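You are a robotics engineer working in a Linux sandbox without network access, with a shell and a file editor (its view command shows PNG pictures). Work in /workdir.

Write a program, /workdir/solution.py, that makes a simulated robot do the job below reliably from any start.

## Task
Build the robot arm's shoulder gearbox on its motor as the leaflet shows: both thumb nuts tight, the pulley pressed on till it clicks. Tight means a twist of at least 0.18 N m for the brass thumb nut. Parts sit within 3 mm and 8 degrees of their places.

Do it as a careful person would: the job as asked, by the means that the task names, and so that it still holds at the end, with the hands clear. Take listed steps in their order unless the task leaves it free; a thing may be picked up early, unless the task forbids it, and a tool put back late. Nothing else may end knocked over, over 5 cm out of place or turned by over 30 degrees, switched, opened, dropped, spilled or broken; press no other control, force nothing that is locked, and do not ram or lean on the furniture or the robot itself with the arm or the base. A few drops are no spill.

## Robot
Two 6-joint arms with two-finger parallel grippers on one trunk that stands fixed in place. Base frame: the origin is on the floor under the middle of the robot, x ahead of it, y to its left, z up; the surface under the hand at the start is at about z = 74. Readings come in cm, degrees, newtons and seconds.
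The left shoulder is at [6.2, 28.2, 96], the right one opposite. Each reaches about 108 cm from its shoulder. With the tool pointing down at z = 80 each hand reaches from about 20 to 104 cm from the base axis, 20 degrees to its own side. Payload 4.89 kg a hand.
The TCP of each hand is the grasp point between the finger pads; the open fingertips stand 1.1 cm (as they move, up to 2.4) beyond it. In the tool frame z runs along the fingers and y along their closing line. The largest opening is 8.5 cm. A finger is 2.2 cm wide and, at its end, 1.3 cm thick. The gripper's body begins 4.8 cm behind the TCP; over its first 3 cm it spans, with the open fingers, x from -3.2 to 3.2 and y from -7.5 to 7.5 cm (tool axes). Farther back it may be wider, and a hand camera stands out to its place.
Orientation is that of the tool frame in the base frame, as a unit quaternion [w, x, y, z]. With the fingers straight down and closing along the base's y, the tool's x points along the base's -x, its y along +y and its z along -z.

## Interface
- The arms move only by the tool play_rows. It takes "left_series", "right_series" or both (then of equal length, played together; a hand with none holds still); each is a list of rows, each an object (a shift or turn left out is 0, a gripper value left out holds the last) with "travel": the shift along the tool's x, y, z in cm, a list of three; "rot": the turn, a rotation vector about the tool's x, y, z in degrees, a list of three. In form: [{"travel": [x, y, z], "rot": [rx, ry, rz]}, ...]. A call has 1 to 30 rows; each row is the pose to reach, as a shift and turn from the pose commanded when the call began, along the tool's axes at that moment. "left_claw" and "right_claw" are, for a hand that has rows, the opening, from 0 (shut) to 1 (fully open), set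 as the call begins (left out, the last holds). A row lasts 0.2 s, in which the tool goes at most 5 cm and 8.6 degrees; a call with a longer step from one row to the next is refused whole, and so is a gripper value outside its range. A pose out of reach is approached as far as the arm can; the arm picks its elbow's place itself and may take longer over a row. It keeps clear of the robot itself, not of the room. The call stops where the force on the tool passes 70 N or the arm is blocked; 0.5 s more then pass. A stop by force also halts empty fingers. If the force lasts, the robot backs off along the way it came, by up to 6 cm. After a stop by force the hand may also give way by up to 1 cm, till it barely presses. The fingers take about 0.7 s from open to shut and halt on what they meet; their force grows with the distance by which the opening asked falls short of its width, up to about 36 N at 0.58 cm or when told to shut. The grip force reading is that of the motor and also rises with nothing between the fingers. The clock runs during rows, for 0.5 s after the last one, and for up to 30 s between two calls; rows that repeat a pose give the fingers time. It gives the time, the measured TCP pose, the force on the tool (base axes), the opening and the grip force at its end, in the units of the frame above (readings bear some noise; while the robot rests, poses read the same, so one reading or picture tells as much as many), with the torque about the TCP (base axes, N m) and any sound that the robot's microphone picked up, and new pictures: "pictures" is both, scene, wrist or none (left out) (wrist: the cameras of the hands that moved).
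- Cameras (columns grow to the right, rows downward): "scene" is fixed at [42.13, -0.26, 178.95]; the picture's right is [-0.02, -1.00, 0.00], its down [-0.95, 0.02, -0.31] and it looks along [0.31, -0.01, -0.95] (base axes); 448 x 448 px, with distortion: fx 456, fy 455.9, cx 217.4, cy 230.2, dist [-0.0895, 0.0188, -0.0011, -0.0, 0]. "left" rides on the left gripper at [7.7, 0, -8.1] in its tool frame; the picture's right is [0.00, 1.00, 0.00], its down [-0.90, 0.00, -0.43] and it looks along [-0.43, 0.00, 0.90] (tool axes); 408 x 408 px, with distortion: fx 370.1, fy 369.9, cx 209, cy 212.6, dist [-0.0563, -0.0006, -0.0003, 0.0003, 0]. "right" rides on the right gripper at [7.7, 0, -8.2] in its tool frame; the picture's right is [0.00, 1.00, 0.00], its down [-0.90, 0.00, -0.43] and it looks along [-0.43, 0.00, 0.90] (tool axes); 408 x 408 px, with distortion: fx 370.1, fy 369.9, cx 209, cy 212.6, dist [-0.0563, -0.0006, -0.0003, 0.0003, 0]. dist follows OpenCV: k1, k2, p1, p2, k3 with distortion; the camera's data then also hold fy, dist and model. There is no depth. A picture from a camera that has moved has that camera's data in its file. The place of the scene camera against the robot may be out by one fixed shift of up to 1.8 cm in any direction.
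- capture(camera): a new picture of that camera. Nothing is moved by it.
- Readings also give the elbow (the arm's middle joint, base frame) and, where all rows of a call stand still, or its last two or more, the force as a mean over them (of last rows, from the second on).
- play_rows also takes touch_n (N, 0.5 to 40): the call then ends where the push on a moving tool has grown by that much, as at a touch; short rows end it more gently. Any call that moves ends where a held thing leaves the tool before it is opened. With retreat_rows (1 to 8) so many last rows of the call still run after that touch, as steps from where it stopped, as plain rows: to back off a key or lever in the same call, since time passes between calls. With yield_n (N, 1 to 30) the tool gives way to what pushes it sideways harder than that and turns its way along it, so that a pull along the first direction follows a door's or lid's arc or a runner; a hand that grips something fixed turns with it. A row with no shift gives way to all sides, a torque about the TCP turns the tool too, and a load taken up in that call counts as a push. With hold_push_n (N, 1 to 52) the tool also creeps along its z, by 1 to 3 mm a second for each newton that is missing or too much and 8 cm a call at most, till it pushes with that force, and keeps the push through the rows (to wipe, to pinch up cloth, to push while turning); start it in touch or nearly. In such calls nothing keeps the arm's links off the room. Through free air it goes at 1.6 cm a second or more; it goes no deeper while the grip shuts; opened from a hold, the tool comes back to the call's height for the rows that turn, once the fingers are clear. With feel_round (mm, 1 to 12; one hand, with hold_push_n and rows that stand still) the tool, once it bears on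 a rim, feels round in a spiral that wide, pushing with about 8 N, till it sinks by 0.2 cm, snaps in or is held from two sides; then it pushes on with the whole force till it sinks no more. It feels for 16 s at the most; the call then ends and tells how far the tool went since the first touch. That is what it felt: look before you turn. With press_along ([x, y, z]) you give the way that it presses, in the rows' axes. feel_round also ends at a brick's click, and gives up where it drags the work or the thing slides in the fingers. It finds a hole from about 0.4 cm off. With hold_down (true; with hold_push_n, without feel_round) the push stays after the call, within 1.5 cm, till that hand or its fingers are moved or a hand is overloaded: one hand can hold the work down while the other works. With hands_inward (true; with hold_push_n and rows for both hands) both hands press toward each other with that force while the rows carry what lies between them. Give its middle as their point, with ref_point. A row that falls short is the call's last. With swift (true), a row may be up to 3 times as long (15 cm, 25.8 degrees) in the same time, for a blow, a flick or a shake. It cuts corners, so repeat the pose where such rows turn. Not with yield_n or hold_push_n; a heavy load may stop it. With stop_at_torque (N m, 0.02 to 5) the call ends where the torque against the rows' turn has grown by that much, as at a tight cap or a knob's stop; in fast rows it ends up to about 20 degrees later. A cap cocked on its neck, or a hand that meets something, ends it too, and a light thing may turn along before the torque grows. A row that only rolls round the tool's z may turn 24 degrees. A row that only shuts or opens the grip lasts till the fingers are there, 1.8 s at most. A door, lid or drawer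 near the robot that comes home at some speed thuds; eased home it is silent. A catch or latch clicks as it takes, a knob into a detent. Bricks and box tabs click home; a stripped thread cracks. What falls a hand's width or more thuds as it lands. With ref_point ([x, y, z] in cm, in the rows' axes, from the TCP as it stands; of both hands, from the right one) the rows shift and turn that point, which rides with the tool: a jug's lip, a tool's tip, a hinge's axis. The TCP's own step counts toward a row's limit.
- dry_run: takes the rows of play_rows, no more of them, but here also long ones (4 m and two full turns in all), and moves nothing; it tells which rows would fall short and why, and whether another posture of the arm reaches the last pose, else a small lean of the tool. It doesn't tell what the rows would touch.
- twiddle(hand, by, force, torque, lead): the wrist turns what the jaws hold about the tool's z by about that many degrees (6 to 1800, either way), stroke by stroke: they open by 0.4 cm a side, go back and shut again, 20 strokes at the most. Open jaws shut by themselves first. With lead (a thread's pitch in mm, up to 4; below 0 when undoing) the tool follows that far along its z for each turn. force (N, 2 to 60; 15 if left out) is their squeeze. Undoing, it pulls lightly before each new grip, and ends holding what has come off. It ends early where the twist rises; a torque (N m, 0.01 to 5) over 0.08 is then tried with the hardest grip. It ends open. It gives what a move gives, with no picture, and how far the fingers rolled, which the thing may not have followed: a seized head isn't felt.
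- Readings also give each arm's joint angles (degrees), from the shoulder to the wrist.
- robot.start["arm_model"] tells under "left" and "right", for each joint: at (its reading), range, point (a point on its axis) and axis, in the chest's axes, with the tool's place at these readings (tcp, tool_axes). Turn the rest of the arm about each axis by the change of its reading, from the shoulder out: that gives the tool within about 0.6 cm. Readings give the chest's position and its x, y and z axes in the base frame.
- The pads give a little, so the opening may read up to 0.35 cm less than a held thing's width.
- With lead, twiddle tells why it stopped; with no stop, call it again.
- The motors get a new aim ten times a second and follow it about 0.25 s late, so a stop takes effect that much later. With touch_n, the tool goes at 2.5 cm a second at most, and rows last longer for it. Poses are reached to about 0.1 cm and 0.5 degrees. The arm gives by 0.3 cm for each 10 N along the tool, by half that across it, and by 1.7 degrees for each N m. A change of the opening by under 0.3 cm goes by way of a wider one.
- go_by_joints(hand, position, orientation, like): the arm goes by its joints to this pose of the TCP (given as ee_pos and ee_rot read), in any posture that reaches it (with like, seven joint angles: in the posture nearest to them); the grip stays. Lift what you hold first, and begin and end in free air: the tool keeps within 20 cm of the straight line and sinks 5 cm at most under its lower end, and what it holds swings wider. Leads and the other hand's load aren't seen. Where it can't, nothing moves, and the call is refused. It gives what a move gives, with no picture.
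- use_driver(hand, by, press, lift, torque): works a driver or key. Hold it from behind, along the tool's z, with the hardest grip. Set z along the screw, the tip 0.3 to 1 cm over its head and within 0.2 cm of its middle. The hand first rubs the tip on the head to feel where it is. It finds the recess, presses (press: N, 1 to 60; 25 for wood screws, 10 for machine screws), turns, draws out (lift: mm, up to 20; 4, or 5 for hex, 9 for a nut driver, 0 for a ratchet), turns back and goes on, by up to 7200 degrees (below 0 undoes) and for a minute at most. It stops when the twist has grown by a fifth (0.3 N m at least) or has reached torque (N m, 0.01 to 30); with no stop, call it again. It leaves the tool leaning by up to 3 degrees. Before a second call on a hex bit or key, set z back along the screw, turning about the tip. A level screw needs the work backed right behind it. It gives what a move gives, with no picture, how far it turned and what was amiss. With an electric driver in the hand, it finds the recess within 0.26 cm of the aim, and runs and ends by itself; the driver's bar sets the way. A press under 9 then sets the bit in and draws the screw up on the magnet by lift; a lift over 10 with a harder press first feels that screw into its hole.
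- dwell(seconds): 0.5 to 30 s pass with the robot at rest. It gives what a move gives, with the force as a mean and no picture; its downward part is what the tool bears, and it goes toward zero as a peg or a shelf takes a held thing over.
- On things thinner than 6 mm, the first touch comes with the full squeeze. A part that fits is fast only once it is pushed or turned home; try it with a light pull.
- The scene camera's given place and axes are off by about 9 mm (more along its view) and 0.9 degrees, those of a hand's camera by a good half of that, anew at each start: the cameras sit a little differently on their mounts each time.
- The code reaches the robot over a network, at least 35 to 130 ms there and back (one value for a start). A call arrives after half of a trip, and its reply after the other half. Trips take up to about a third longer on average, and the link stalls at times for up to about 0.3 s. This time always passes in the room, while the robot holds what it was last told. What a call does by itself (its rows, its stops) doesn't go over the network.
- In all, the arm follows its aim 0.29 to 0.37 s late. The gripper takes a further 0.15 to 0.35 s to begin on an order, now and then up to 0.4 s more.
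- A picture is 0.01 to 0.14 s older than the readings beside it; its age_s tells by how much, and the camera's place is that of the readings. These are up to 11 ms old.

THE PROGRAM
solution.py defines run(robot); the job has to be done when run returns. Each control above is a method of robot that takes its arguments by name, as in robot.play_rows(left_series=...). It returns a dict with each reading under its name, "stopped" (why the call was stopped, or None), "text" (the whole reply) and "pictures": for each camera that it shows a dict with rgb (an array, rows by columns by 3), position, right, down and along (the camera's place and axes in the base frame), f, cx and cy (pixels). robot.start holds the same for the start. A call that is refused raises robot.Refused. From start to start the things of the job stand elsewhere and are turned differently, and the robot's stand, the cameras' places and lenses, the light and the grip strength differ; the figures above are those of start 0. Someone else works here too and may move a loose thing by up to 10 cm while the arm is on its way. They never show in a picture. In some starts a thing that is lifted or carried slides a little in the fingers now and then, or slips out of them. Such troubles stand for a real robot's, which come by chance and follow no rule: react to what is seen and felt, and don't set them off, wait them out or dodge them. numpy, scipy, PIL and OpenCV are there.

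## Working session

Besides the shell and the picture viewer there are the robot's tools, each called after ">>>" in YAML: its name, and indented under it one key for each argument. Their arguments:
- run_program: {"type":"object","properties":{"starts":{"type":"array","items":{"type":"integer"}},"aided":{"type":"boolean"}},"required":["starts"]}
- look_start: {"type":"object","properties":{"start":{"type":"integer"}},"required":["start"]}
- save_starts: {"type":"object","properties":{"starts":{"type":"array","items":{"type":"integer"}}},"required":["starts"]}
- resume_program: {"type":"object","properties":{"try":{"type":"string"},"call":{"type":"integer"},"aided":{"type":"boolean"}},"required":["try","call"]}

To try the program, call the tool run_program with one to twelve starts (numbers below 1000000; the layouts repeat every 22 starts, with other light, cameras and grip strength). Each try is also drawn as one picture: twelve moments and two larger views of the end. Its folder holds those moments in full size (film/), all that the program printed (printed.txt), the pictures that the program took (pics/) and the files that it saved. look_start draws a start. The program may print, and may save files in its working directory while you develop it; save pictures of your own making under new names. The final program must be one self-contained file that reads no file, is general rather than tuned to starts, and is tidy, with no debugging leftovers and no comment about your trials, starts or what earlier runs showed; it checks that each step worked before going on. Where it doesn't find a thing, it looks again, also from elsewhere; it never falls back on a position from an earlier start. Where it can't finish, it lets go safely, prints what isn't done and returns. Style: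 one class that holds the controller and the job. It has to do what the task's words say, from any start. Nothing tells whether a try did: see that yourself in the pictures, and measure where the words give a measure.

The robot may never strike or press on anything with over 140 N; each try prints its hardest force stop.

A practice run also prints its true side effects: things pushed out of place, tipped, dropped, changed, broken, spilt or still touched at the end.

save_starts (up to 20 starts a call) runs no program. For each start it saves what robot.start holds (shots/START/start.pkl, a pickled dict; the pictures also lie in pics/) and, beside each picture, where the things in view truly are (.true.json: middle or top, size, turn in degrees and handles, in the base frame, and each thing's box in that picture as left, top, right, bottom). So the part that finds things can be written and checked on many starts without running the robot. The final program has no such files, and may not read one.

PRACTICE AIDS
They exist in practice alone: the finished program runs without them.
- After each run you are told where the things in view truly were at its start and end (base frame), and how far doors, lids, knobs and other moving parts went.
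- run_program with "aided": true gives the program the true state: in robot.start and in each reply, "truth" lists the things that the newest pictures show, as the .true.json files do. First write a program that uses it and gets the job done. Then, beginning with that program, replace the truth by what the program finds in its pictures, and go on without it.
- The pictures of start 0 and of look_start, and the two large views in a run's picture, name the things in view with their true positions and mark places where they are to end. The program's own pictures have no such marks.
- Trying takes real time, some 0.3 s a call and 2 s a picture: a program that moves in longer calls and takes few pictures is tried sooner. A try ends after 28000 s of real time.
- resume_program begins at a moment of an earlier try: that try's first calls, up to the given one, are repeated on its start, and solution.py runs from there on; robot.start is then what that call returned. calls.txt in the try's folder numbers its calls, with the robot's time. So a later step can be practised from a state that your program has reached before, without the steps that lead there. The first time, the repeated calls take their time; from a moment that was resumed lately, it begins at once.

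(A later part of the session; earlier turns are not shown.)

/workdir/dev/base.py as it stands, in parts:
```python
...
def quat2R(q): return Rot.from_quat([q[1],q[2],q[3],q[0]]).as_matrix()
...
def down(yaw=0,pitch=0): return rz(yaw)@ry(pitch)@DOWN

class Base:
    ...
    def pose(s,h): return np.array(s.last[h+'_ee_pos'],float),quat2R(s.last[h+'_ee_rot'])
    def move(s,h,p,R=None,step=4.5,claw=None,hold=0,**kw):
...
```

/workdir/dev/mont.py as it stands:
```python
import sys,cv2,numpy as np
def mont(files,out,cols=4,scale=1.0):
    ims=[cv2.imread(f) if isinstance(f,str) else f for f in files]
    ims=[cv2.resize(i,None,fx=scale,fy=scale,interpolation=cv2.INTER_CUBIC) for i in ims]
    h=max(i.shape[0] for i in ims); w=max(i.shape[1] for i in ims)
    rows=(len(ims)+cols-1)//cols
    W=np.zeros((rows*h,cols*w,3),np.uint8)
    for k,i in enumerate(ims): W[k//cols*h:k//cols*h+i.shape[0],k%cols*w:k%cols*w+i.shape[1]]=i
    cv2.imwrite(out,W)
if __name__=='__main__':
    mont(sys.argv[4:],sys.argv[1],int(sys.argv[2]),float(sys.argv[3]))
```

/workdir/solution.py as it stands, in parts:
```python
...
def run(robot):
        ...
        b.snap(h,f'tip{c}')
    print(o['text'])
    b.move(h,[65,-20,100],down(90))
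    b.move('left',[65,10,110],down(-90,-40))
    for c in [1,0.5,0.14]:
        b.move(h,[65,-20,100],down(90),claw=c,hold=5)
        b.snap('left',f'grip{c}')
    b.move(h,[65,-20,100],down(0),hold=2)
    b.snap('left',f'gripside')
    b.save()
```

>>> run_program:
  starts: [0,6]
  aided: true

```text
start 0: the program ran to its end; ended at 129 s after 99 calls; force stops 0; side effects: none; picture: runs/005_start0/film.png
truly, at the start (base frame, cm): steel bearing middle [95.7, 7.8, 74.6], turned 27.0 degrees; steel bearing middle [71.4, 14.0, 74.6], turned -114.0 degrees; orange lobed disc middle [84.0, -4.2, 74.6], turned 109.0 degrees; steel ring pin middle [72.8, 19.0, 75.7], turned -64.0 degrees; steel ring pin middle [84.5, -14.3, 75.7], turned 155.0 degrees; steel ring pin middle [82.1, 24.3, 75.7], turned 122.0 degrees; steel ring pin middle [89.9, 9.6, 75.7], turned 145.0 degrees; steel ring pin middle [88.6, 23.8, 75.7], turned 51.0 degrees; steel ring pin middle [66.1, -14.5, 75.7], turned -22.0 degrees; steel ring pin middle [65.7, 11.6, 75.7], turned -71.0 degrees; teal output rotor middle [76.8, 45.8, 76.8], turned 6.0 degrees; white gearbox cover middle [97.1, 36.3, 74.8], turned 15.0 degrees; brass thumb nut middle [64.9, -20.8, 74.7], turned 109.0 degrees; brass thumb nut middle [68.7, 6.2, 74.7], turned -94.0 degrees; white timing pulley middle [93.4, -11.1, 74.9], turned -168.0 degrees; shoulder motor middle [81.0, 10.0, 79.3], turned -90.0 degrees
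truly, at the end (base frame, cm): steel bearing middle [95.7, 7.8, 74.6], turned 27.0 degrees; steel bearing middle [71.4, 14.0, 74.6], turned -114.0 degrees; orange lobed disc middle [84.0, -4.2, 74.6], turned 109.0 degrees; steel ring pin middle [72.8, 19.0, 75.7], turned -64.0 degrees; steel ring pin middle [84.5, -14.3, 75.7], turned 155.0 degrees; steel ring pin middle [89.9, 9.6, 75.7], turned 145.0 degrees; steel ring pin middle [66.1, -14.5, 75.7], turned -22.0 degrees; steel ring pin middle [65.7, 11.6, 75.7], turned -71.0 degrees; teal output rotor middle [76.8, 45.8, 76.8], turned 6.0 degrees; white gearbox cover middle [97.1, 36.3, 74.8], turned 15.0 degrees; brass thumb nut middle [64.9, -20.8, 74.7], turned 109.0 degrees; brass thumb nut middle [68.7, 6.2, 74.7], turned -94.0 degrees; white timing pulley middle [93.4, -11.1, 74.9], turned -168.0 degrees; shoulder motor middle [81.0, 10.0, 79.3], turned -90.0 degrees
's line, as far along as the tool got 0.1
stopped stopped in row 12 (right hand): the force on the tool changed by as much as was asked; the commanded pose now lies on the row's line, as far along as the tool got
0.6 5.13 [72.07, -40.01, 76.07] [-1.4, -0.2, 0.8] stopped in row 12 (right hand): the force on the tool changed by as much as was asked; the commanded pose now lies on the row's line, as far along as the tool got 0.1
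stopped stopped in row 11 (right hand): the force on the tool changed by as much as was asked; the commanded pose now lies on the row's line, as far along as the tool got
0.4 3.46 [71.92, -39.99, 76.33] [0.4, -0.2, 0.1] stopped in row 11 (right hand): the force on the tool changed by as much as was asked; the commanded pose now lies on the row's line, as far along as the tool got 0.0
stopped stopped in row 10 (right hand): the force on the tool changed by as much as was asked; the commanded pose now lies on the row's line, as far along as the tool got
0.2 1.62 [72.08, -40.03, 76.42] [-0.6, 0.1, 0.2] stopped in row 10 (right hand): the force on the tool changed by as much as was asked; the commanded pose now lies on the row's line, as far along as the tool got 0.1
stopped stopped in row 11 (right hand): the force on the tool changed by as much as was asked; the commanded pose now lies on the row's line, as far along as the tool got
0.0 0.0 [71.88, -40.05, 76.39] [0.4, 0.0, 0.2] stopped in row 11 (right hand): the force on the tool changed by as much as was asked; the commanded pose now lies on the row's line, as far along as the tool got 29.1
time: 113.3
left_ee_pos: [69.82, 29.58, 101.59]
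left_ee_rot: [0.001, 0.0, 1.0, 0.003]
left_force: [-0.1, 0.8, 0.3]
left_ft_torque: [-0.01, 0.0, -0.01]
left_grip_width: 8.51
left_grasp_force: 0.1
left_joint angles: [-0.8, 21.6, 0.0, 82.8, 104.5, 90.3, -0.8]
left_elbow: [21.5, 41.6, 135.67]
right_ee_pos: [71.88, -40.05, 76.39]
right_ee_rot: [0.003, -0.001, 1.0, 0.0]
right_force: [0.4, 0.0, 0.2]
right_ft_torque: [0.04, -0.04, -0.01]
right_grip_width: 0.0
right_grasp_force: 29.1
right_joint angles: [-10.0, 39.7, 0.0, 96.3, 136.3, 90.0, -10.2]
right_elbow: [32.67, -45.84, 128.68]
right joints allow a turn about the tool's z of: [180.0, -160.0]
chest position: [-0.01, 0.0, 95.99]
chest axes: [[1.0, 0.0, 0.0], [0.0, 1.0, 0.0], [0.0, 0.0, 1.0]]
stopped in row 11 (right hand): the force on the tool changed by as much as was asked; the commanded pose now lies on the row's line, as far along as the tool got

start 6: the program ran to its end; ended at 147 s after 99 calls; force stops 0; side effects: none; picture: runs/005_start6/film.png
truly, at the start (base frame, cm): steel bearing middle [74.6, 22.4, 74.6], turned -160.0 degrees; steel bearing middle [72.5, 27.9, 74.6], turned 43.0 degrees; orange lobed disc middle [65.5, 1.3, 74.6], turned 148.0 degrees; steel ring pin middle [68.7, -11.6, 75.7], turned -76.0 degrees; steel ring pin middle [91.7, -31.6, 75.7], turned -41.0 degrees; steel ring pin middle [80.8, 13.8, 75.7], turned -126.0 degrees; steel ring pin middle [70.8, -6.6, 75.7], turned 16.0 degrees; steel ring pin middle [87.6, -35.0, 75.7], turned -129.0 degrees; steel ring pin middle [87.3, -11.0, 75.7], turned -164.0 degrees; steel ring pin middle [77.5, -37.5, 75.7], turned 166.0 degrees; teal output rotor middle [92.2, -3.3, 76.8], turned 167.0 degrees; white gearbox cover middle [89.9, 24.9, 74.8], turned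 -105.0 degrees; brass thumb nut middle [85.9, -27.8, 74.7], turned -69.0 degrees; brass thumb nut middle [91.7, -13.1, 74.7], turned 180.0 degrees; white timing pulley middle [81.7, -14.5, 74.9], turned -83.0 degrees; shoulder motor middle [81.0, 0.0, 79.3], turned -90.0 degrees
truly, at the end (base frame, cm): steel bearing middle [74.6, 22.4, 74.6], turned -160.0 degrees; orange lobed disc middle [65.5, 1.3, 74.6], turned 148.0 degrees; steel ring pin middle [68.7, -11.6, 75.7], turned -76.0 degrees; steel ring pin middle [91.7, -31.6, 75.7], turned -41.0 degrees; steel ring pin middle [80.8, 13.8, 75.7], turned -126.0 degrees; steel ring pin middle [70.8, -6.6, 75.7], turned 16.0 degrees; steel ring pin middle [87.6, -35.0, 75.7], turned -129.0 degrees; steel ring pin middle [87.3, -11.0, 75.7], turned -164.0 degrees; steel ring pin middle [77.5, -37.5, 75.7], turned 166.0 degrees; teal output rotor middle [92.2, -3.3, 76.8], turned 167.0 degrees; white gearbox cover middle [89.9, 24.9, 74.8], turned -105.0 degrees; brass thumb nut middle [85.9, -27.8, 74.7], turned -69.0 degrees; brass thumb nut middle [91.7, -13.1, 74.7], turned 180.0 degrees; white timing pulley middle [81.7, -14.5, 74.9], turned -83.0 degrees; shoulder motor middle [81.0, 0.0, 79.3], turned -90.0 degrees
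ow's line, as far along as the tool got 0.0
stopped stopped in row 12 (right hand): the force on the tool changed by as much as was asked; the commanded pose now lies on the row's line, as far along as the tool got
0.6 5.15 [71.95, -40.09, 76.1] [0.4, 0.2, 1.0] stopped in row 12 (right hand): the force on the tool changed by as much as was asked; the commanded pose now lies on the row's line, as far along as the tool got 0.3
stopped stopped in row 11 (right hand): the force on the tool changed by as much as was asked; the commanded pose now lies on the row's line, as far along as the tool got
0.4 3.46 [71.99, -39.94, 76.34] [0.5, 0.5, -0.8] stopped in row 11 (right hand): the force on the tool changed by as much as was asked; the commanded pose now lies on the row's line, as far along as the tool got 0.1
stopped stopped in row 11 (right hand): the force on the tool changed by as much as was asked; the commanded pose now lies on the row's line, as far along as the tool got
0.2 1.74 [72.04, -40.0, 76.42] [-0.5, -0.3, 0.6] stopped in row 11 (right hand): the force on the tool changed by as much as was asked; the commanded pose now lies on the row's line, as far along as the tool got 0.1
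stopped stopped in row 11 (right hand): the force on the tool changed by as much as was asked; the commanded pose now lies on the row's line, as far along as the tool got
0.0 0.01 [71.97, -40.03, 76.39] [-0.4, 0.2, 0.6] stopped in row 11 (right hand): the force on the tool changed by as much as was asked; the commanded pose now lies on the row's line, as far along as the tool got 22.6
time: 130.0
left_ee_pos: [54.65, 13.01, 102.45]
left_ee_rot: [0.0, -0.001, 1.0, 0.002]
left_force: [-0.6, 0.5, 0.3]
left_ft_torque: [0.02, 0.0, 0.01]
left_grip_width: 8.53
left_grasp_force: 0.0
left_joint angles: [17.2, 10.2, 0.0, 96.3, 106.5, 90.2, 17.3]
left_elbow: [13.04, 39.25, 137.9]
right_ee_pos: [71.97, -40.03, 76.39]
right_ee_rot: [0.003, 0.001, 1.0, 0.0]
right_force: [-0.4, 0.2, 0.6]
right_ft_torque: [-0.01, 0.0, -0.05]
right_grip_width: 0.01
right_grasp_force: 22.6
right_joint angles: [-10.0, 39.8, 0.0, 96.1, 136.2, 89.9, -9.9]
right_elbow: [33.03, -46.12, 128.95]
right joints allow a turn about the tool's z of: [180.0, -160.0]
chest position: [-0.02, 0.0, 96.02]
chest axes: [[1.0, 0.0, 0.0], [0.0, 1.0, 0.0], [0.0, 0.0, 1.0]]
stopped in row 11 (right hand): the force on the tool changed by as much as was asked; the commanded pose now lies on the row's line, as far along as the tool got
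```

```bash
cd /workdir; grep -v '^stopped' runs/005_start0/printed.txt | head -9 | cut -c1-900 | sed 's/stopped in row.*tool got//'; python dev/mont.py /tmp/a.png 5 0.9 runs/005_start6/x_left?.png runs/005_start6/x_right?.png runs/005_start0/x_grip*.png runs/005_start0/x_tip0.2.png
```

```text
{'stopped': None, 'text': 'left hand would fall short: row 1, 2 (row 1: joint 3 at its end (1 is at the shoulder); short by 17.0 cm and 0.0 degrees; another posture of the arm reaches the last pose)', 'left hand would fall short': 'row 1, 2 (row 1: joint 3 at its end (1 is at the shoulder); short by 17.0 cm and 0.0 degrees; another posture of the arm reaches the last pose)', 'truth': [{'name': 'steel bearing', 'centre': [95.7, 7.8, 74.6], 'size': [2.0, 2.0, 1.3], 'yaw': 27.0, 'tilt': 0, 'foot_top_z': [74.0, 75.3]}, {'name': 'steel bearing', 'centre': [71.4, 14.0, 74.6], 'size': [2.0, 2.0, 1.3], 'yaw': -114.0, 'tilt': 0, 'foot_top_z': [74.0, 75.3]}, {'name': 'orange lobed disc', 'centre': [84.0, -4.2, 74.6], 'size': [5.1, 5.6, 1.2], 'yaw': 109.0, 'tilt': 0, 'foot_top_z': [74.0, 75.2]}, {'name': 'steel ring pin', 'centre': [72.8, 19.0, 75.7], 'size': [1.2, 1.2, 3.4], 'yaw': -64.0, 'tilt': 
{'stopped': None, 'text': 'every row is in reach', 'every row is in reach': '', 'truth': [{'name': 'steel bearing', 'centre': [95.7, 7.8, 74.6], 'size': [2.0, 2.0, 1.3], 'yaw': 27.0, 'tilt': 0, 'foot_top_z': [74.0, 75.3]}, {'name': 'steel bearing', 'centre': [71.4, 14.0, 74.6], 'size': [2.0, 2.0, 1.3], 'yaw': -114.0, 'tilt': 0, 'foot_top_z': [74.0, 75.3]}, {'name': 'orange lobed disc', 'centre': [84.0, -4.2, 74.6], 'size': [5.1, 5.6, 1.2], 'yaw': 109.0, 'tilt': 0, 'foot_top_z': [74.0, 75.2]}, {'name': 'steel ring pin', 'centre': [72.8, 19.0, 75.7], 'size': [1.2, 1.2, 3.4], 'yaw': -64.0, 'tilt':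 0, 'foot_top_z': [74.0, 77.4]}, {'name': 'steel ring pin', 'centre': [84.5, -14.3, 75.7], 'size': [1.2, 1.2, 3.4], 'yaw': 155.0, 'tilt': 0, 'foot_top_z': [74.0, 77.4]}, {'name': 'steel ring pin', 'centre': [82.1, 24.3, 75.7], 'size': [1.2, 1.2, 3.4], 'yaw': 122.0, 'tilt': 0, 'foot_top_z': [74.0, 7
1 8.54 [72.13, -39.86, 75.08] [0.2, -0.3, 0.1]  0.4
0.8 6.82 [72.16, -39.98, 75.68] [-0.3, -0.3, 0.8]  0.1
0.6 5.13 [72.07, -40.01, 76.07] [-1.4, -0.2, 0.8]  0.1
0.4 3.46 [71.92, -39.99, 76.33] [0.4, -0.2, 0.1]  0.0
0.2 1.62 [72.08, -40.03, 76.42] [-0.6, 0.1, 0.2]  0.1
0.0 0.0 [71.88, -40.05, 76.39] [0.4, 0.0, 0.2]  29.1
time: 113.3
```

View /tmp/a.png

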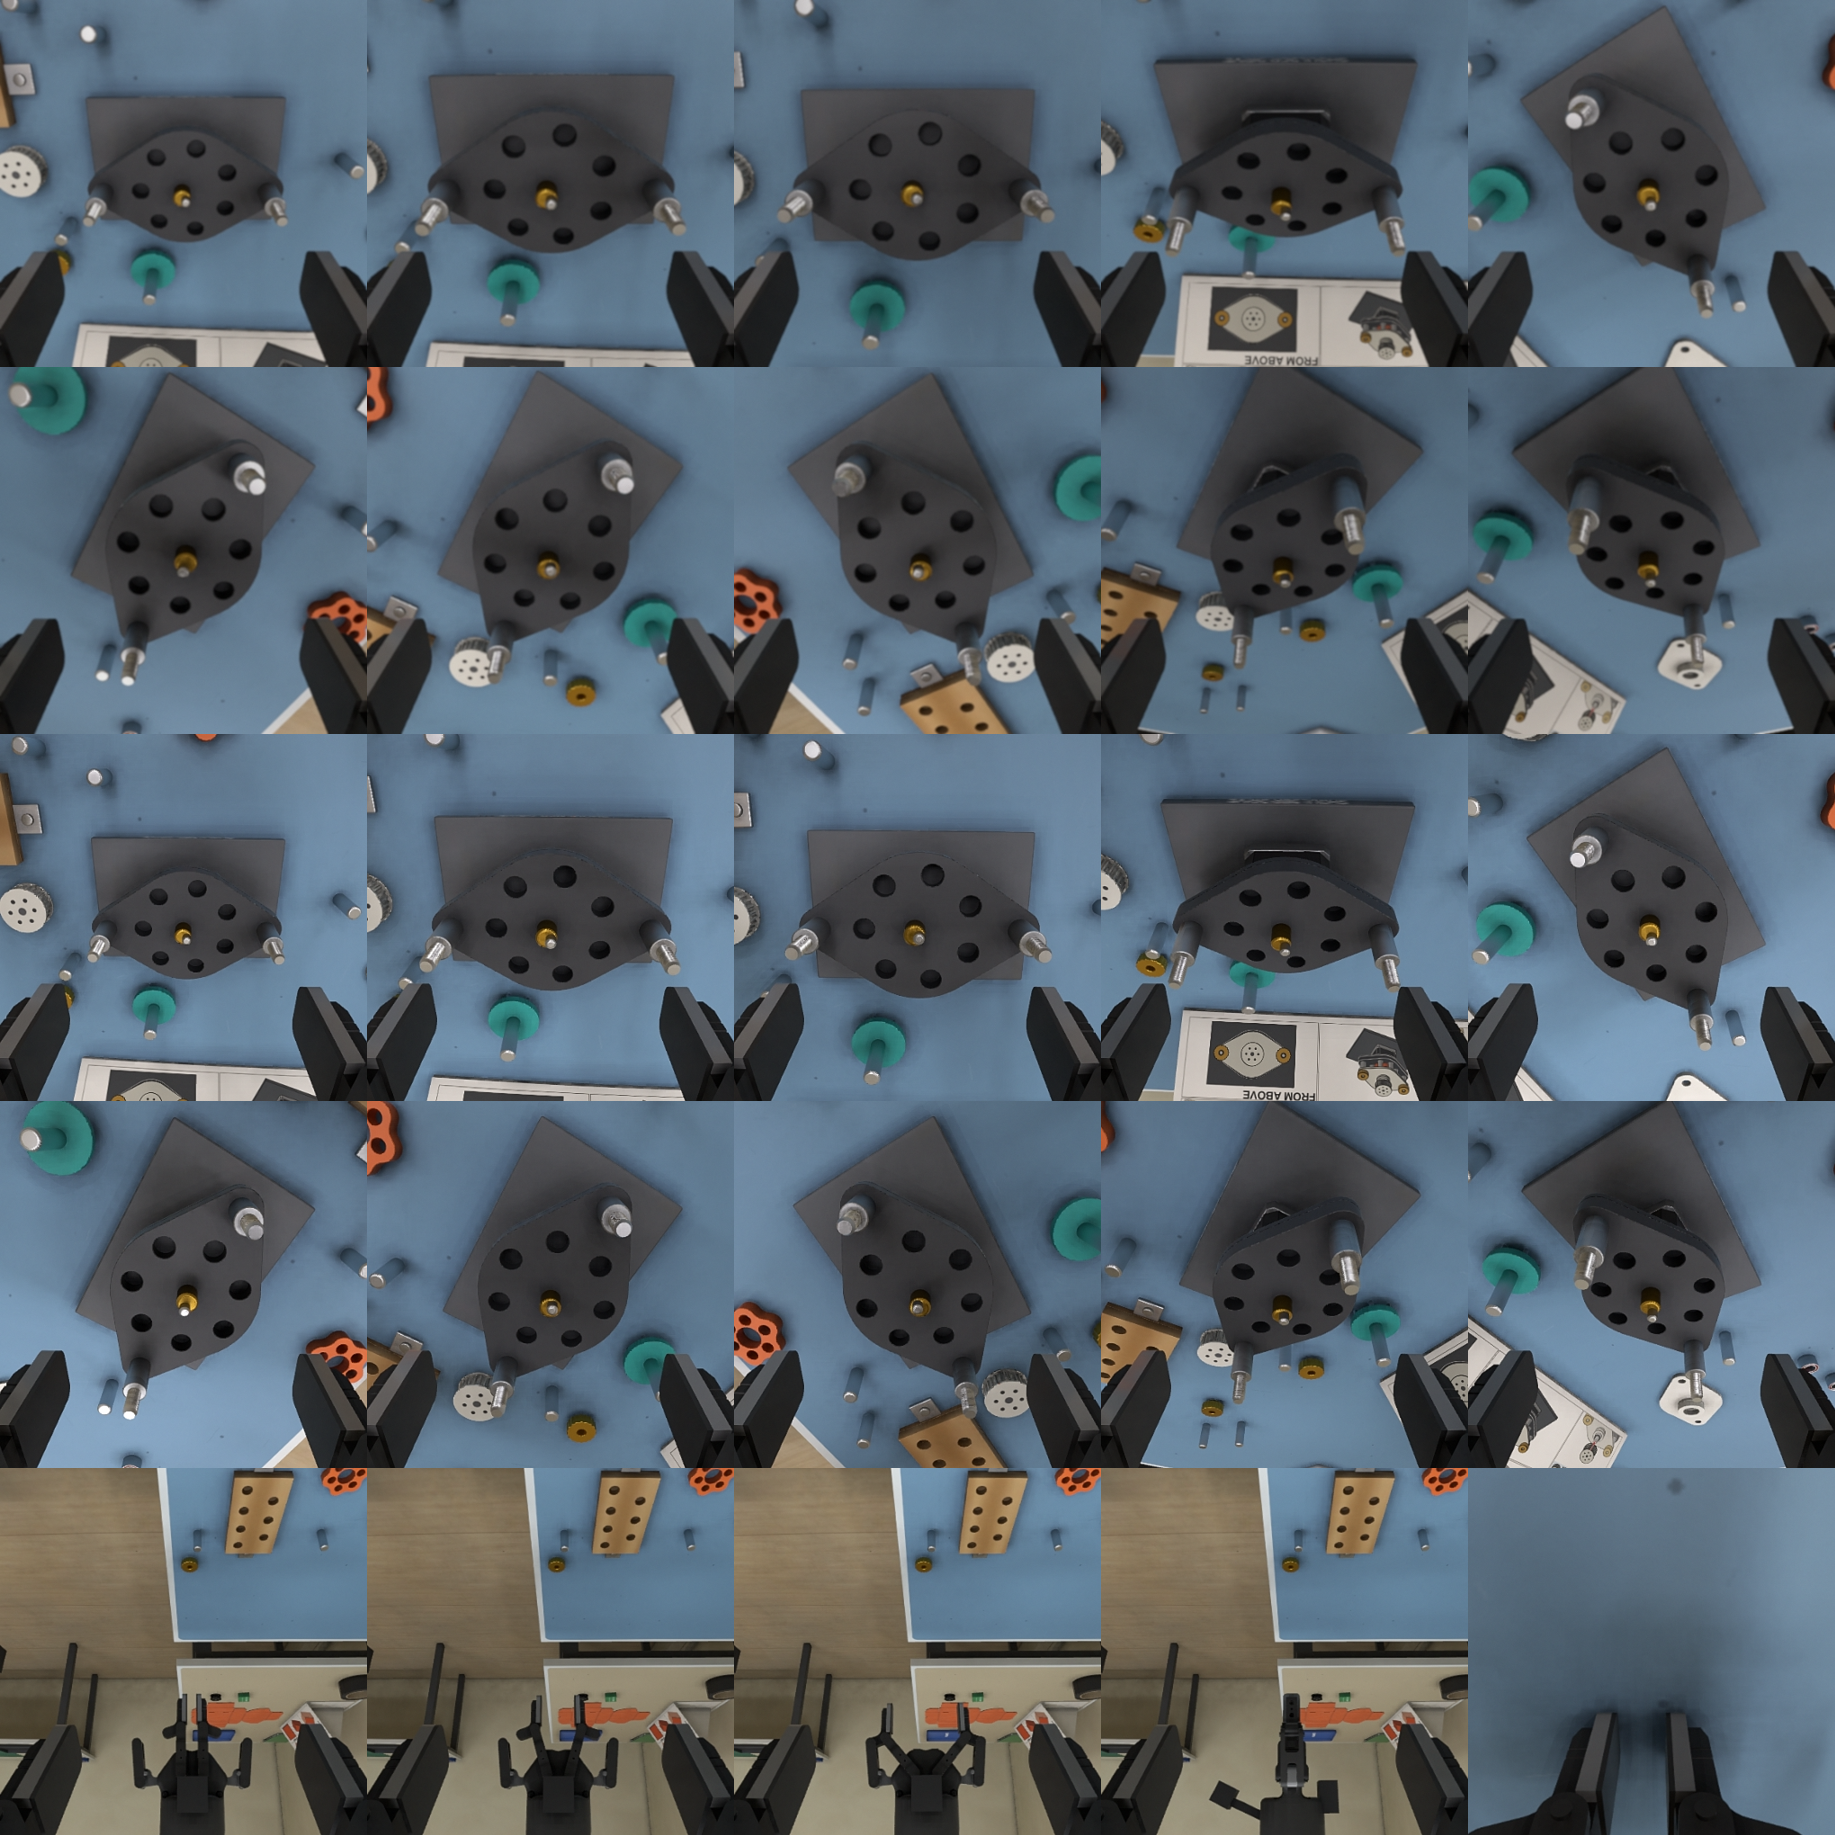

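```bash
cd /workdir; cat > dev/vis.py <<'E'
import numpy as np, cv2, pickle
from types import SimpleNamespace as NS
from scipy.spatial.transform import Rotation as Rot
from scipy.optimize import least_squares
from scipy import ndimage as ndi
from base import *
np.set_printoptions(precision=3,suppress=True,linewidth=160)
MR=np.array([[0,1,0],[-0.9024,0,-0.4308],[-0.4308,0,0.9024]]).T
def mkview(d,use='cam'):
    c=d['pic']; h=d['hand']
    C=Rot.from_matrix(np.array([c['right'],c['down'],c['along']]).T).as_matrix()
    Rt=C@Rot.from_matrix(MR).as_matrix().T
    v=NS(rgb=c['rgb'],f=np.array([c['f'],c['fy']]),c=np.array([c['cx'],c['cy']]),k=c['dist'],Rt=Rt,C0=C,p0=np.array(c['position']),tcp=np.array(d['last'][h+'_ee_pos']),name=d['name'],use=use)
    setcal(v,np.zeros(9)); return v
def setcal(v,e):
    m=np.array([7.7,0,-8.1])
    v.p=(v.p0 if v.use=='cam' else v.tcp+v.Rt@m)+v.Rt@e[:3]
    v.C=v.C0@Rot.from_rotvec(e[3:6],degrees=True).as_matrix()
    v.s=1+e[6]/100; v.dc=e[7:9]
def proj(v,P):
    q=(np.asarray(P)-v.p)@v.C; x=q[...,0]/q[...,2]; y=q[...,1]/q[...,2]; r=x*x+y*y
    k1,k2,p1,p2,k3=v.k; g=1+r*(k1+r*(k2+r*k3))
    return np.stack([x*g+2*p1*x*y+p2*(r+2*x*x),y*g+p1*(r+2*y*y)+2*p2*x*y],-1)*v.f*v.s+v.c+v.dc
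def sample(img,uv):
    if img.ndim==2: return ndi.map_coordinates(img,[uv[...,1],uv[...,0]],order=1,mode='nearest')
    return np.stack([sample(img[...,i],uv) for i in range(img.shape[2])],-1)
def ortho(v,c,half,res=0.02):
    g=np.arange(-half,half+1e-6,res); X,Y=np.meshgrid(-g,-g,indexing='ij')
    P=np.stack([c[0]+X,c[1]+Y,np.full_like(X,c[2])],-1)
    uv=proj(v,P).astype(np.float32)
    return cv2.remap(v.rgb,uv[...,0],uv[...,1],cv2.INTER_CUBIC)
def ring(c,r,n=32):
    a=np.arange(n)*2*np.pi/n; u=np.stack([np.cos(a),np.sin(a),0*a],-1)
    return np.asarray(c)+r*u,u
def edges(v,img,P,U,rng,sign):
    uv=proj(v,P); t=proj(v,P+0.01*np.cross([0,0,1],U))-uv; n=np.stack([t[:,1],-t[:,0]],-1); n/=np.linalg.norm(n,axis=1,keepdims=True)
    n*=np.sign(((proj(v,P+0.01*U)-uv)*n).sum(1))[:,None]
    s=np.arange(-rng-1,rng+1.01,0.25)
    pr=sample(img,uv[:,None]+s[None,:,None]*n[:,None])
    g=ndi.gaussian_filter1d(pr,3,axis=1,order=1,mode='nearest')*4
    g=np.linalg.norm(g,axis=2) if g.ndim==3 else (g*sign if sign else abs(g))
    i=g[:,4:-4].argmax(1)+4; k=np.arange(len(i)); a,b,c=g[k,i-1],g[k,i],g[k,i+1]
    ok=(b>=a)&(b>=c)&(b>0)
    o=s[i]+0.25*0.5*(a-c)/np.minimum(a-2*b+c,-1e-9)*ok
    return uv+o[:,None]*n,n,b*ok
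E
cat > dev/cal1.py <<'E'
from vis import *
import sys
def holes(m):
    a=np.radians(m[3]+np.arange(7)*360/7)
    return np.stack([m[0]+m[4]*np.cos(a),m[1]+m[4]*np.sin(a),np.full(7,m[2])],-1)
def model(m):
    P,U=zip(*[ring(c,m[5],24) for c in holes(m)]); return np.concatenate(P),np.concatenate(U)
def calib(V,m0,free,verbose=True):
    x=np.r_[np.zeros(9),m0]
    for v in V: setcal(v,x[:9]); v.g=v.rgb.astype(np.float32).mean(2)
    # coarse: shift per view
    for it,rng in enumerate([0,4,2.5,1.5,1.5]):
        P,U=model(x[9:]); obs=[]
        for v in V:
            if it==0:
                g=cv2.GaussianBlur(v.g,(0,0),1.5); H=holes(x[9:])
                a=np.concatenate([proj(v,ring(c,0.45,12)[0]) for c in H]); b=np.concatenate([proj(v,ring(c,0.85,12)[0]) for c in H])
                S=np.stack(np.meshgrid(np.arange(-30,31),np.arange(-30,31)),-1).reshape(-1,1,2)
                sc=np.clip(sample(g,b+S)-sample(g,a+S),-15,15).mean(1); sh=S[sc.argmax(),0]
                uv=proj(v,P)+sh; n=proj(v,P+.01*U)-proj(v,P); n/=np.linalg.norm(n,axis=1,keepdims=True); obs.append((uv,n,np.ones(len(P))))
            else:
                uv,n,w=edges(v,v.g,P,U,rng,1); obs.append((uv,n,(w>1.0)*1.))
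        def res(z,split=False):
            y=x.copy(); y[free]=z; P,U=model(y[9:]); r=[]
            for v,(uv,n,w) in zip(V,obs):
                setcal(v,y[:9]); r.append(((proj(v,P)-uv)*n).sum(1)*w)
            return r if split else np.r_[np.concatenate(r),y[:9]*0.3]
        z=least_squares(res,x[free],loss='soft_l1',f_scale=0.5).x; r=res(z,True); x[free]=z
    if verbose:
        sh=[np.linalg.lstsq(n*w[:,None],ri,rcond=None)[0] for ri,(uv,n,w) in zip(r,obs)]
        print(x, 'rms %.3f'%np.concatenate(r).std(),'shift rms %.2f'%np.sqrt((np.array(sh)**2).sum(1).mean()))
    return x
if __name__=='__main__':
  for st,m in [(0,[81,10]),(6,[81,0])]:
    L=pickle.load(open(f'../runs/005_start{st}/log.pkl','rb'))
    for h in ['left','right']:
        for use in ['cam','tcp']:
            V=[mkview(d,use) for d in L if d['name'].startswith(h)]
            print(st,h,use,(np.array([v.p0-v.Rt@[7.7,0,-8.1]-v.tcp for v in V])).mean(0),(np.array([v.p0-v.Rt@[7.7,0,-8.1]-v.tcp for v in V])).std(0))
            calib(V,m+[80,-90,3.0,0.64],[0,1,2,3,4,5,9,10,11,12,13,14])
            calib(V,m+[80,-90,3.0,0.64],list(range(15)))
E
cd dev; time python cal1.py
```

```text
0 left cam [ 0.143 -0.02  -0.006] [0.025 0.027 0.017]
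[  0.897   0.106  -1.064  -0.351  -0.338   0.287   0.      0.      0.     81.141   9.969  80.409 -89.86    3.206   0.635] rms 0.308 shift rms 0.25
[  0.862   0.121  -0.987  -0.196  -0.399   0.347  -1.305  -0.12   -0.967  81.141   9.969  80.412 -89.929   3.234   0.641] rms 0.307 shift rms 0.25
0 left tcp [ 0.143 -0.02  -0.006] [0.025 0.027 0.017]
[  0.836   0.062  -1.152  -0.159  -0.227   0.219   0.      0.      0.     81.014   9.993  80.404 -89.772   3.215   0.638] rms 0.305 shift rms 0.26
[  0.789   0.085  -1.044  -0.088  -0.335   0.307  -1.871  -0.294  -0.432  81.014   9.993  80.409 -89.875   3.257   0.646] rms 0.303 shift rms 0.26
0 right cam [-0.038 -0.037 -0.044] [0.012 0.013 0.012]
[ -0.212   0.574   0.872   0.159  -0.254   0.183   0.      0.      0.     80.967   9.953  80.319 -89.977   3.196   0.629] rms 0.243 shift rms 0.14
[ -0.217   0.575   0.878   0.12   -0.431   0.219  -0.075  -1.147   0.286  80.967   9.953  80.32  -90.016   3.198   0.629] rms 0.241 shift rms 0.14
0 right tcp [-0.038 -0.037 -0.044] [0.012 0.013 0.012]
[  0.018   0.592   0.352   0.206  -0.247   0.243   0.      0.      0.     81.008   9.993  80.379 -90.032   3.293   0.648] rms 0.292 shift rms 0.24
[ -0.159   0.626   0.678   1.515  -0.485   0.434  -4.727  -1.057  -7.695  81.012   9.991  80.4   -90.242   3.382   0.666] rms 0.271 shift rms 0.22
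6 left cam [-0.125  0.058  0.047] [0.013 0.009 0.02 ]
[ -0.05    0.159  -0.168  -0.216   0.312  -0.008   0.      0.      0.     80.871   0.048  80.413 -89.897   3.212   0.621] rms 0.326 shift rms 0.22
[ -0.069   0.168  -0.152  -0.217   0.251   0.031  -2.151  -0.32    0.108  80.871   0.048  80.426 -89.943   3.277   0.633] rms 0.323 shift rms 0.22
6 left tcp [-0.125  0.058  0.047] [0.013 0.009 0.02 ]
[ -0.11    0.202  -0.163  -0.137   0.185   0.161   0.      0.      0.     80.998  -0.006  80.407 -90.094   3.201   0.618] rms 0.303 shift rms 0.14
[ -0.118   0.206  -0.158  -0.45    0.176   0.179  -1.074  -0.026   2.076  80.998  -0.006  80.412 -90.117   3.233   0.624] rms 0.300 shift rms 0.14
6 right cam [ 0.047 -0.013 -0.057] [0.015 0.013 0.015]
[  0.156   0.322  -0.571   0.325  -0.266  -0.54    0.      0.      0.     81.036  -0.02   80.306 -90.136   3.179   0.629] rms 0.297 shift rms 0.28
[  0.165   0.32   -0.586   0.093  -0.258  -0.547   0.541   0.034   1.485  81.036  -0.02   80.303 -90.129   3.166   0.626] rms 0.297 shift rms 0.28
6 right tcp [ 0.047 -0.013 -0.057] [0.015 0.013 0.015]
[  0.286   0.275  -0.791   0.285  -0.12   -0.726   0.      0.      0.     80.989  -0.003  80.353 -89.912   3.222   0.637] rms 0.283 shift rms 0.25
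[  0.24    0.283  -0.713   0.725  -0.143  -0.693  -2.473  -0.047  -2.6    80.989  -0.003  80.363 -89.948   3.287   0.649] rms 0.280 shift rms 0.24
real	0m34.981s
user	0m57.259s
sys	0m1.333s
```

```bash
cd /workdir/dev; cat > geo.py <<'E'
from cal1 import *
import os
os.environ['OMP_NUM_THREADS']='1'
L=pickle.load(open(f'../runs/005_start0/log.pkl','rb'))
E={}
for h in ['left','right']:
    V=[mkview(d,'tcp') for d in L if d['name'].startswith(h)]
    E[h]=calib(V,[81,10,80.4,-90,3.2,0.64],[0,1,2,3,4,5,9,10,11,12,14])[:9]
W={}
for run in ['003','004','005']:
  for d in pickle.load(open(f'../runs/{run}_start0/log.pkl','rb')):
    v=mkview(d,'tcp'); setcal(v,E[d['hand']]); W[run[2]+d['name']]=v
pickle.dump(W,open('W0.pkl','wb'))
E
python geo.py; cat > geo2.py <<'E'
from vis import *
from mont import mont
W=pickle.load(open('W0.pkl','rb'))
def side(v,c,half,z0,z1,res=0.015):
    d=np.array(c[:2])-v.p[:2]; d/=np.linalg.norm(d); t=np.array([d[1],-d[0]])
    S,Z=np.meshgrid(np.arange(-half,half,res),np.arange(z1,z0,-res))
    P=np.stack([c[0]+S*t[0],c[1]+S*t[1],Z],-1); uv=proj(v,P).astype(np.float32)
    im=cv2.remap(v.rgb,uv[...,0],uv[...,1],cv2.INTER_CUBIC)[:,:,::-1].copy()
    im=(255*(im/255.)**0.7).astype(np.uint8)
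    for z in np.arange(np.ceil(z0*2)/2,z1,0.5):
        y=int((z1-z)/res); cv2.line(im,(0,y),(im.shape[1],y),(0,255,255),1) if z%1==0 else cv2.line(im,(0,y),(60,y),(0,255,255),1); cv2.putText(im,'%.1f'%z,(0,y-2),0,.45,(0,255,255))
    for s in np.arange(-int(half*2)/2,half,0.5):
        x=int((s+half)/res); cv2.line(im,(x,0),(x,20 if s%1 else 40),(0,255,255),1)
    return im
def top(v,c,half,res=0.015):
    im=ortho(v,c,half,res)[:,:,::-1].copy(); im=(255*(im/255.)**0.7).astype(np.uint8)
    n=im.shape[0]//2
    for s in np.arange(-int(half*2)/2,half,0.5):
        x=int((s+half)/res); cv2.line(im,(x,n-4),(x,n+4),(0,255,255),1);cv2.line(im,(n-4,x),(n+4,x),(0,255,255),1)
    return im
if __name__=='__main__':
    mont([side(W['4motor2'],[81,10],3.5,79,86),side(W['4motor2'],[81,16],3.5,79,86),side(W['4rot2'],[76.8,45.8],3.5,73,80),side(W['4cov1'],[97.1,36.3],3.5,72,79),
      top(W['4motor0'],[81,10,81.7],3.5),top(W['4disc0'],[84,-4.2,75.2],3.5),top(W['4cov0'],[97.1,36.3,75.6],3.5),top(W['4pul0'],[93.4,-11.1,75.8],3.5),
      top(W['4nut0'],[64.9,-20.8,75.4],3.5),top(W['4bea0'],[71.4,14,75.3],3.5),top(W['4cov0'],[97.1,36.3,74.6],8,0.0343),side(W['4pul1'],[93.4,-11.1],3.5,71,78)],'/tmp/a.png',4)
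E
python geo2.py
```

```text
[  0.791   0.056  -1.069  -0.151  -0.211   0.198   0.      0.      0.     81.014   9.993  80.404 -89.746   3.2     0.635] rms 0.306 shift rms 0.26
[ -0.214   0.547   0.835   0.207  -0.155   0.108   0.      0.      0.     81.004   9.995  80.368 -89.871   3.2     0.63 ] rms 0.308 shift rms 0.30
```

View /tmp/a.png

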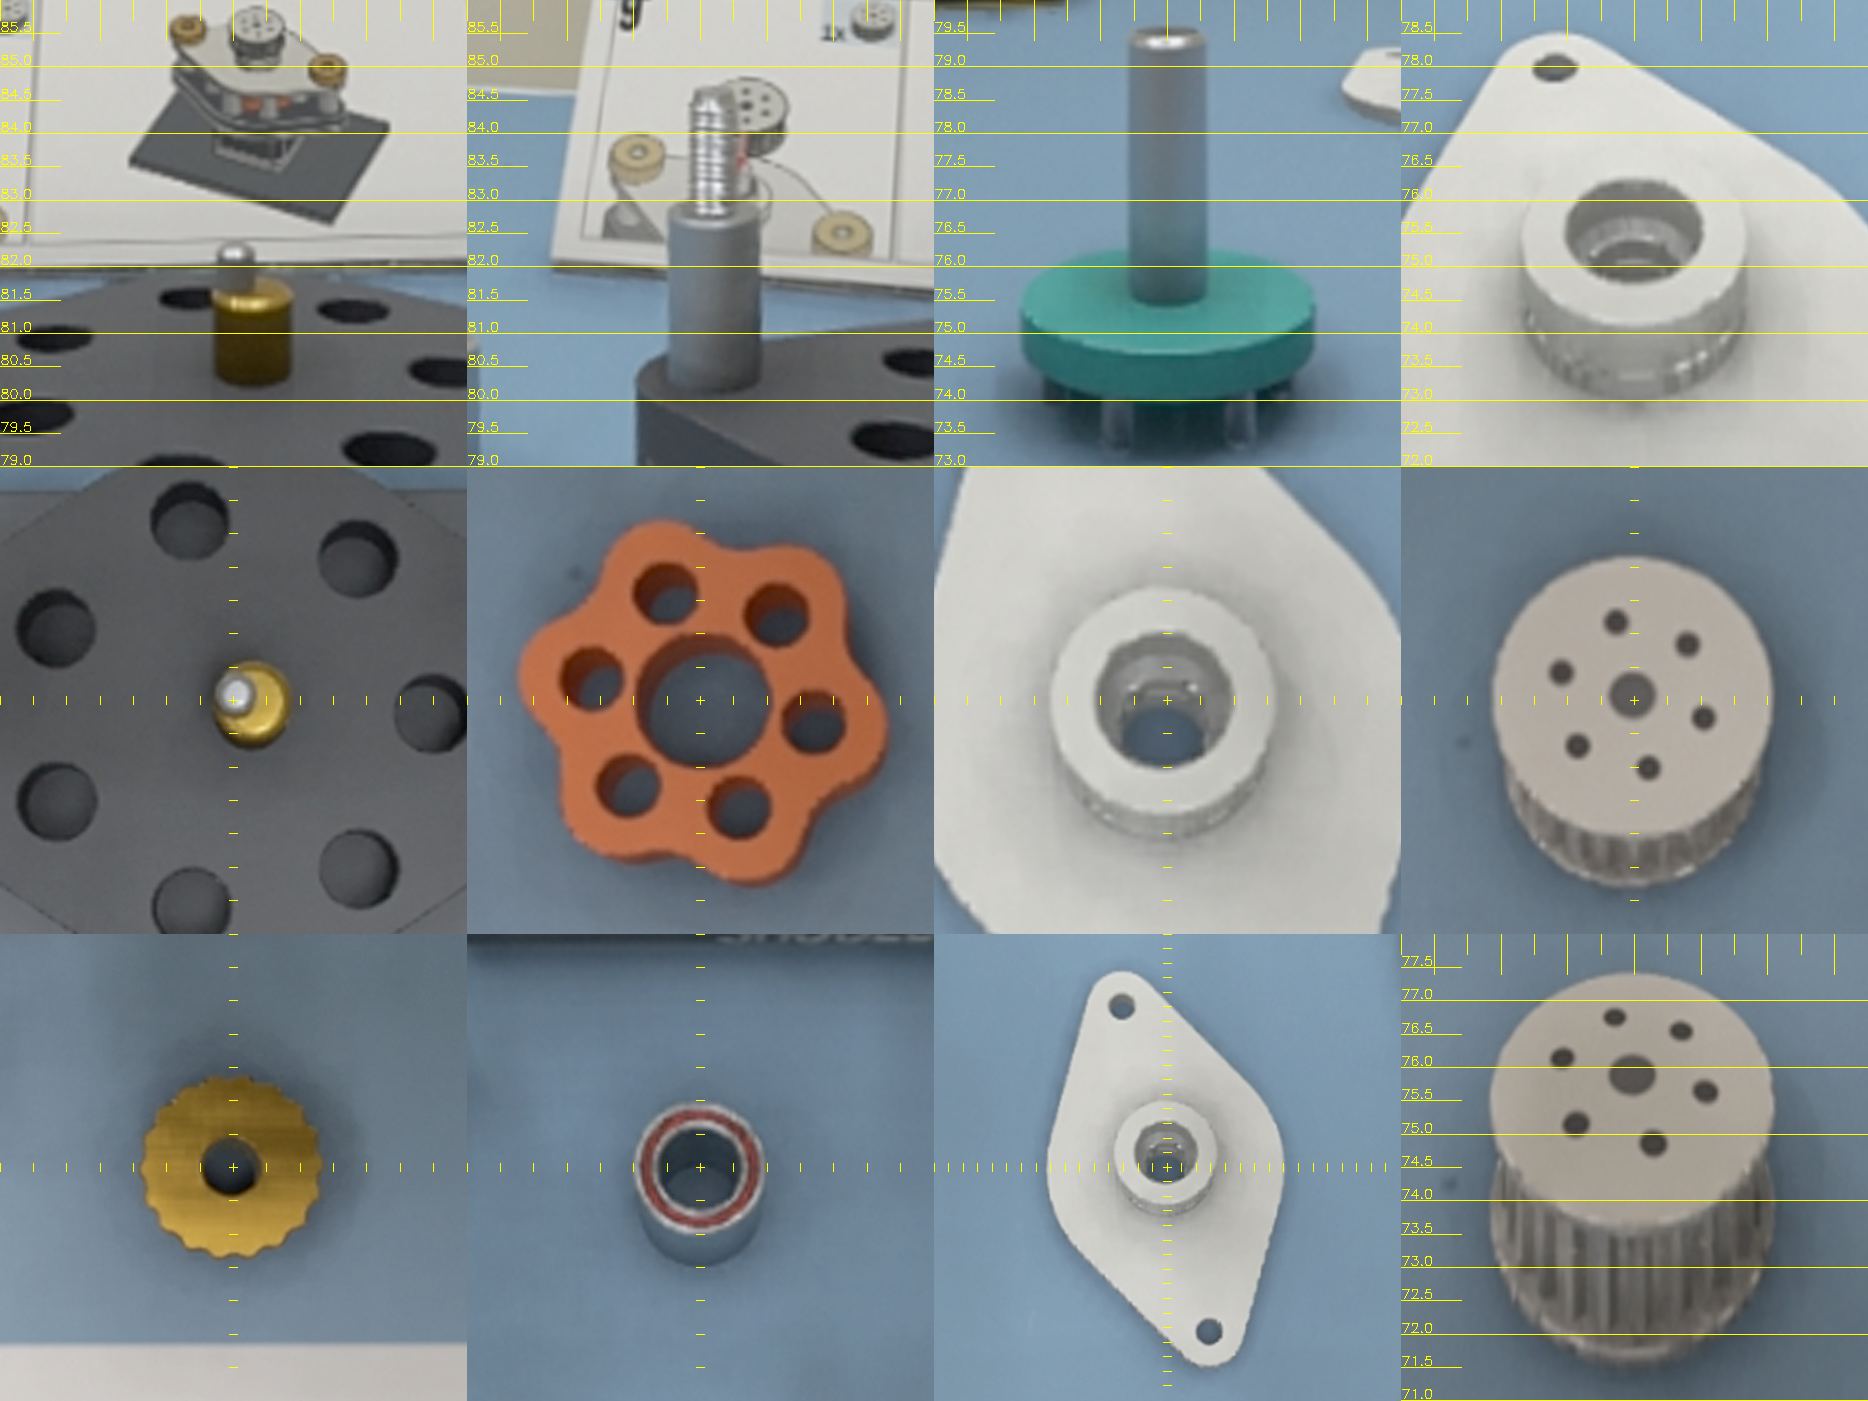

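```bash
cd /workdir/dev; cat > geo3.py <<'E'
from vis import *
from mont import mont
W=pickle.load(open('W0.pkl','rb'))
L={d['name']:d for d in pickle.load(open(f'../runs/005_start0/log.pkl','rb'))}
def plane(n,ax,res=0.05):
    v=W['5'+n]; d=L[n]['last']; p=np.array(d['right_ee_pos']); R=quat2R(d['right_ee_rot'])
    S,Z=np.meshgrid(np.arange(-11.5,11.5,res),np.arange(-18,4,res))
    P=p+S[...,None]*R[:,ax]+Z[...,None]*R[:,2]; uv=proj(v,P).astype(np.float32)
    im=cv2.remap(v.rgb,uv[...,0],uv[...,1],cv2.INTER_CUBIC)[:,:,::-1].copy(); im=(255*(im/255.)**0.5).astype(np.uint8)
    for z in range(-18,4,2):
        y=int((z+18)/res); cv2.putText(im,str(z),(0,y+3),0,.4,(0,255,255))
        for s in range(-10,11,2): cv2.circle(im,(int((s+11.5)/res),y),1,(0,255,255) if s else (0,0,255),-1)
    return im
mont([plane('grip1',1),plane('grip0.5',1),plane('grip0.14',1),plane('gripside',0)],'/tmp/a.png',4)
E
python geo3.py
```

```text
(no output)
```

View /tmp/a.png

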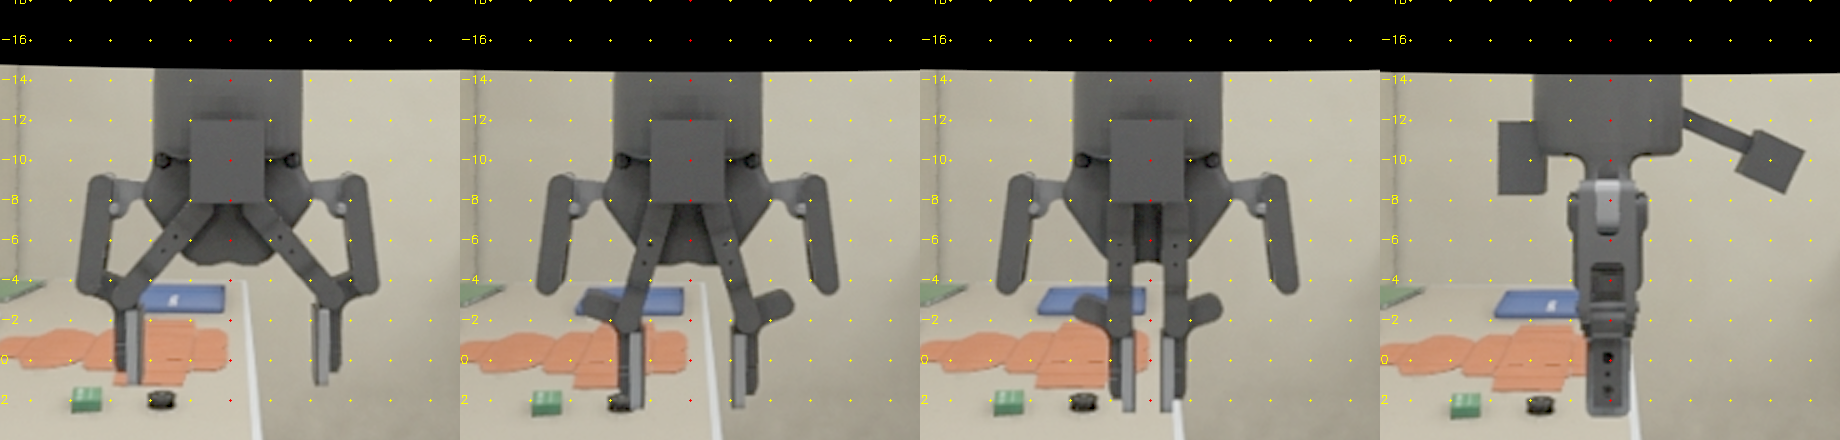

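```bash
cd /workdir; cat dev/base.py > solution.py; cat >> solution.py <<'E'

def run(robot):
    b=Base(robot); h='right'; out=open('out.txt','w')
    np.set_printoptions(precision=2,suppress=True)
    def rep(tag,p,R):
        q,Q=b.pose(h); print(tag,q-p,Rot.from_matrix(Q@R.T).as_rotvec(degrees=True),b.last['time'],b.last[h+'_force'],file=out)
    for p,R in [([72,-40,84],down()),([85,-30,86],down(50)),([93,-20,85],down(-30))]:
        p=np.array(p,float)
        b.move(h,p,R); rep('go',p,R)
        b.last=robot.dwell(seconds=0.5); rep('dwell',p,R)
        for k in range(4): b.move(h,p,R); rep('fix',p,R)
        b.last=robot.dwell(seconds=1); rep('dwell',p,R)
        for k in range(2):
            b.last=robot.play_rows(right_series=[{}]); rep('still',p,R)
        for k in range(3):
            p=p+[0,0,-1]; b.move(h,p,R,step=0.2,touch_n=3); rep('down',p,R)
        for k in range(3):
            p=p+[0.05,0,0]; b.move(h,p,R); rep('nudge',p,R)
        for k in range(2):
            p=p+[0,0,-1]; b.last=robot.play_rows(right_series=[{'travel':[0,0,0.2*(j+1)]} for j in range(5)]); rep('pure',p,R)
    print(b.last['text'][-300:],file=out)
E
```

```text
(no output)
```

>>> run_program:
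  starts: [0]

```text
start 0: the program ran to its end; ended at 64 s after 51 calls; force stops 0; side effects: none; picture: runs/006_start0/film.png
truly, at the start (base frame, cm): steel bearing middle [95.7, 7.8, 74.6], turned 27.0 degrees; steel bearing middle [71.4, 14.0, 74.6], turned -114.0 degrees; orange lobed disc middle [84.0, -4.2, 74.6], turned 109.0 degrees; steel ring pin middle [72.8, 19.0, 75.7], turned -64.0 degrees; steel ring pin middle [84.5, -14.3, 75.7], turned 155.0 degrees; steel ring pin middle [82.1, 24.3, 75.7], turned 122.0 degrees; steel ring pin middle [89.9, 9.6, 75.7], turned 145.0 degrees; steel ring pin middle [88.6, 23.8, 75.7], turned 51.0 degrees; steel ring pin middle [66.1, -14.5, 75.7], turned -22.0 degrees; steel ring pin middle [65.7, 11.6, 75.7], turned -71.0 degrees; teal output rotor middle [76.8, 45.8, 76.8], turned 6.0 degrees; white gearbox cover middle [97.1, 36.3, 74.8], turned 15.0 degrees; brass thumb nut middle [64.9, -20.8, 74.7], turned 109.0 degrees; brass thumb nut middle [68.7, 6.2, 74.7], turned -94.0 degrees; white timing pulley middle [93.4, -11.1, 74.9], turned -168.0 degrees; shoulder motor middle [81.0, 10.0, 79.3], turned -90.0 degrees
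truly, at the end (base frame, cm): steel bearing middle [95.7, 7.8, 74.6], turned 27.0 degrees; steel bearing middle [71.4, 14.0, 74.6], turned -114.0 degrees; orange lobed disc middle [84.0, -4.2, 74.6], turned 109.0 degrees; steel ring pin middle [72.8, 19.0, 75.7], turned -64.0 degrees; steel ring pin middle [84.5, -14.3, 75.7], turned 155.0 degrees; steel ring pin middle [82.1, 24.3, 75.7], turned 122.0 degrees; steel ring pin middle [89.9, 9.6, 75.7], turned 145.0 degrees; steel ring pin middle [88.6, 23.8, 75.7], turned 51.0 degrees; steel ring pin middle [66.1, -14.5, 75.7], turned -22.0 degrees; steel ring pin middle [65.7, 11.6, 75.7], turned -71.0 degrees; teal output rotor middle [76.8, 45.8, 76.8], turned 6.0 degrees; white gearbox cover middle [97.1, 36.3, 74.8], turned 15.0 degrees; brass thumb nut middle [64.9, -20.8, 74.7], turned 109.0 degrees; brass thumb nut middle [68.7, 6.2, 74.7], turned -94.0 degrees; white timing pulley middle [93.4, -11.1, 74.9], turned -168.0 degrees; calculator middle [117.0, -37.0, 75.0], turned -104.0 degrees
```

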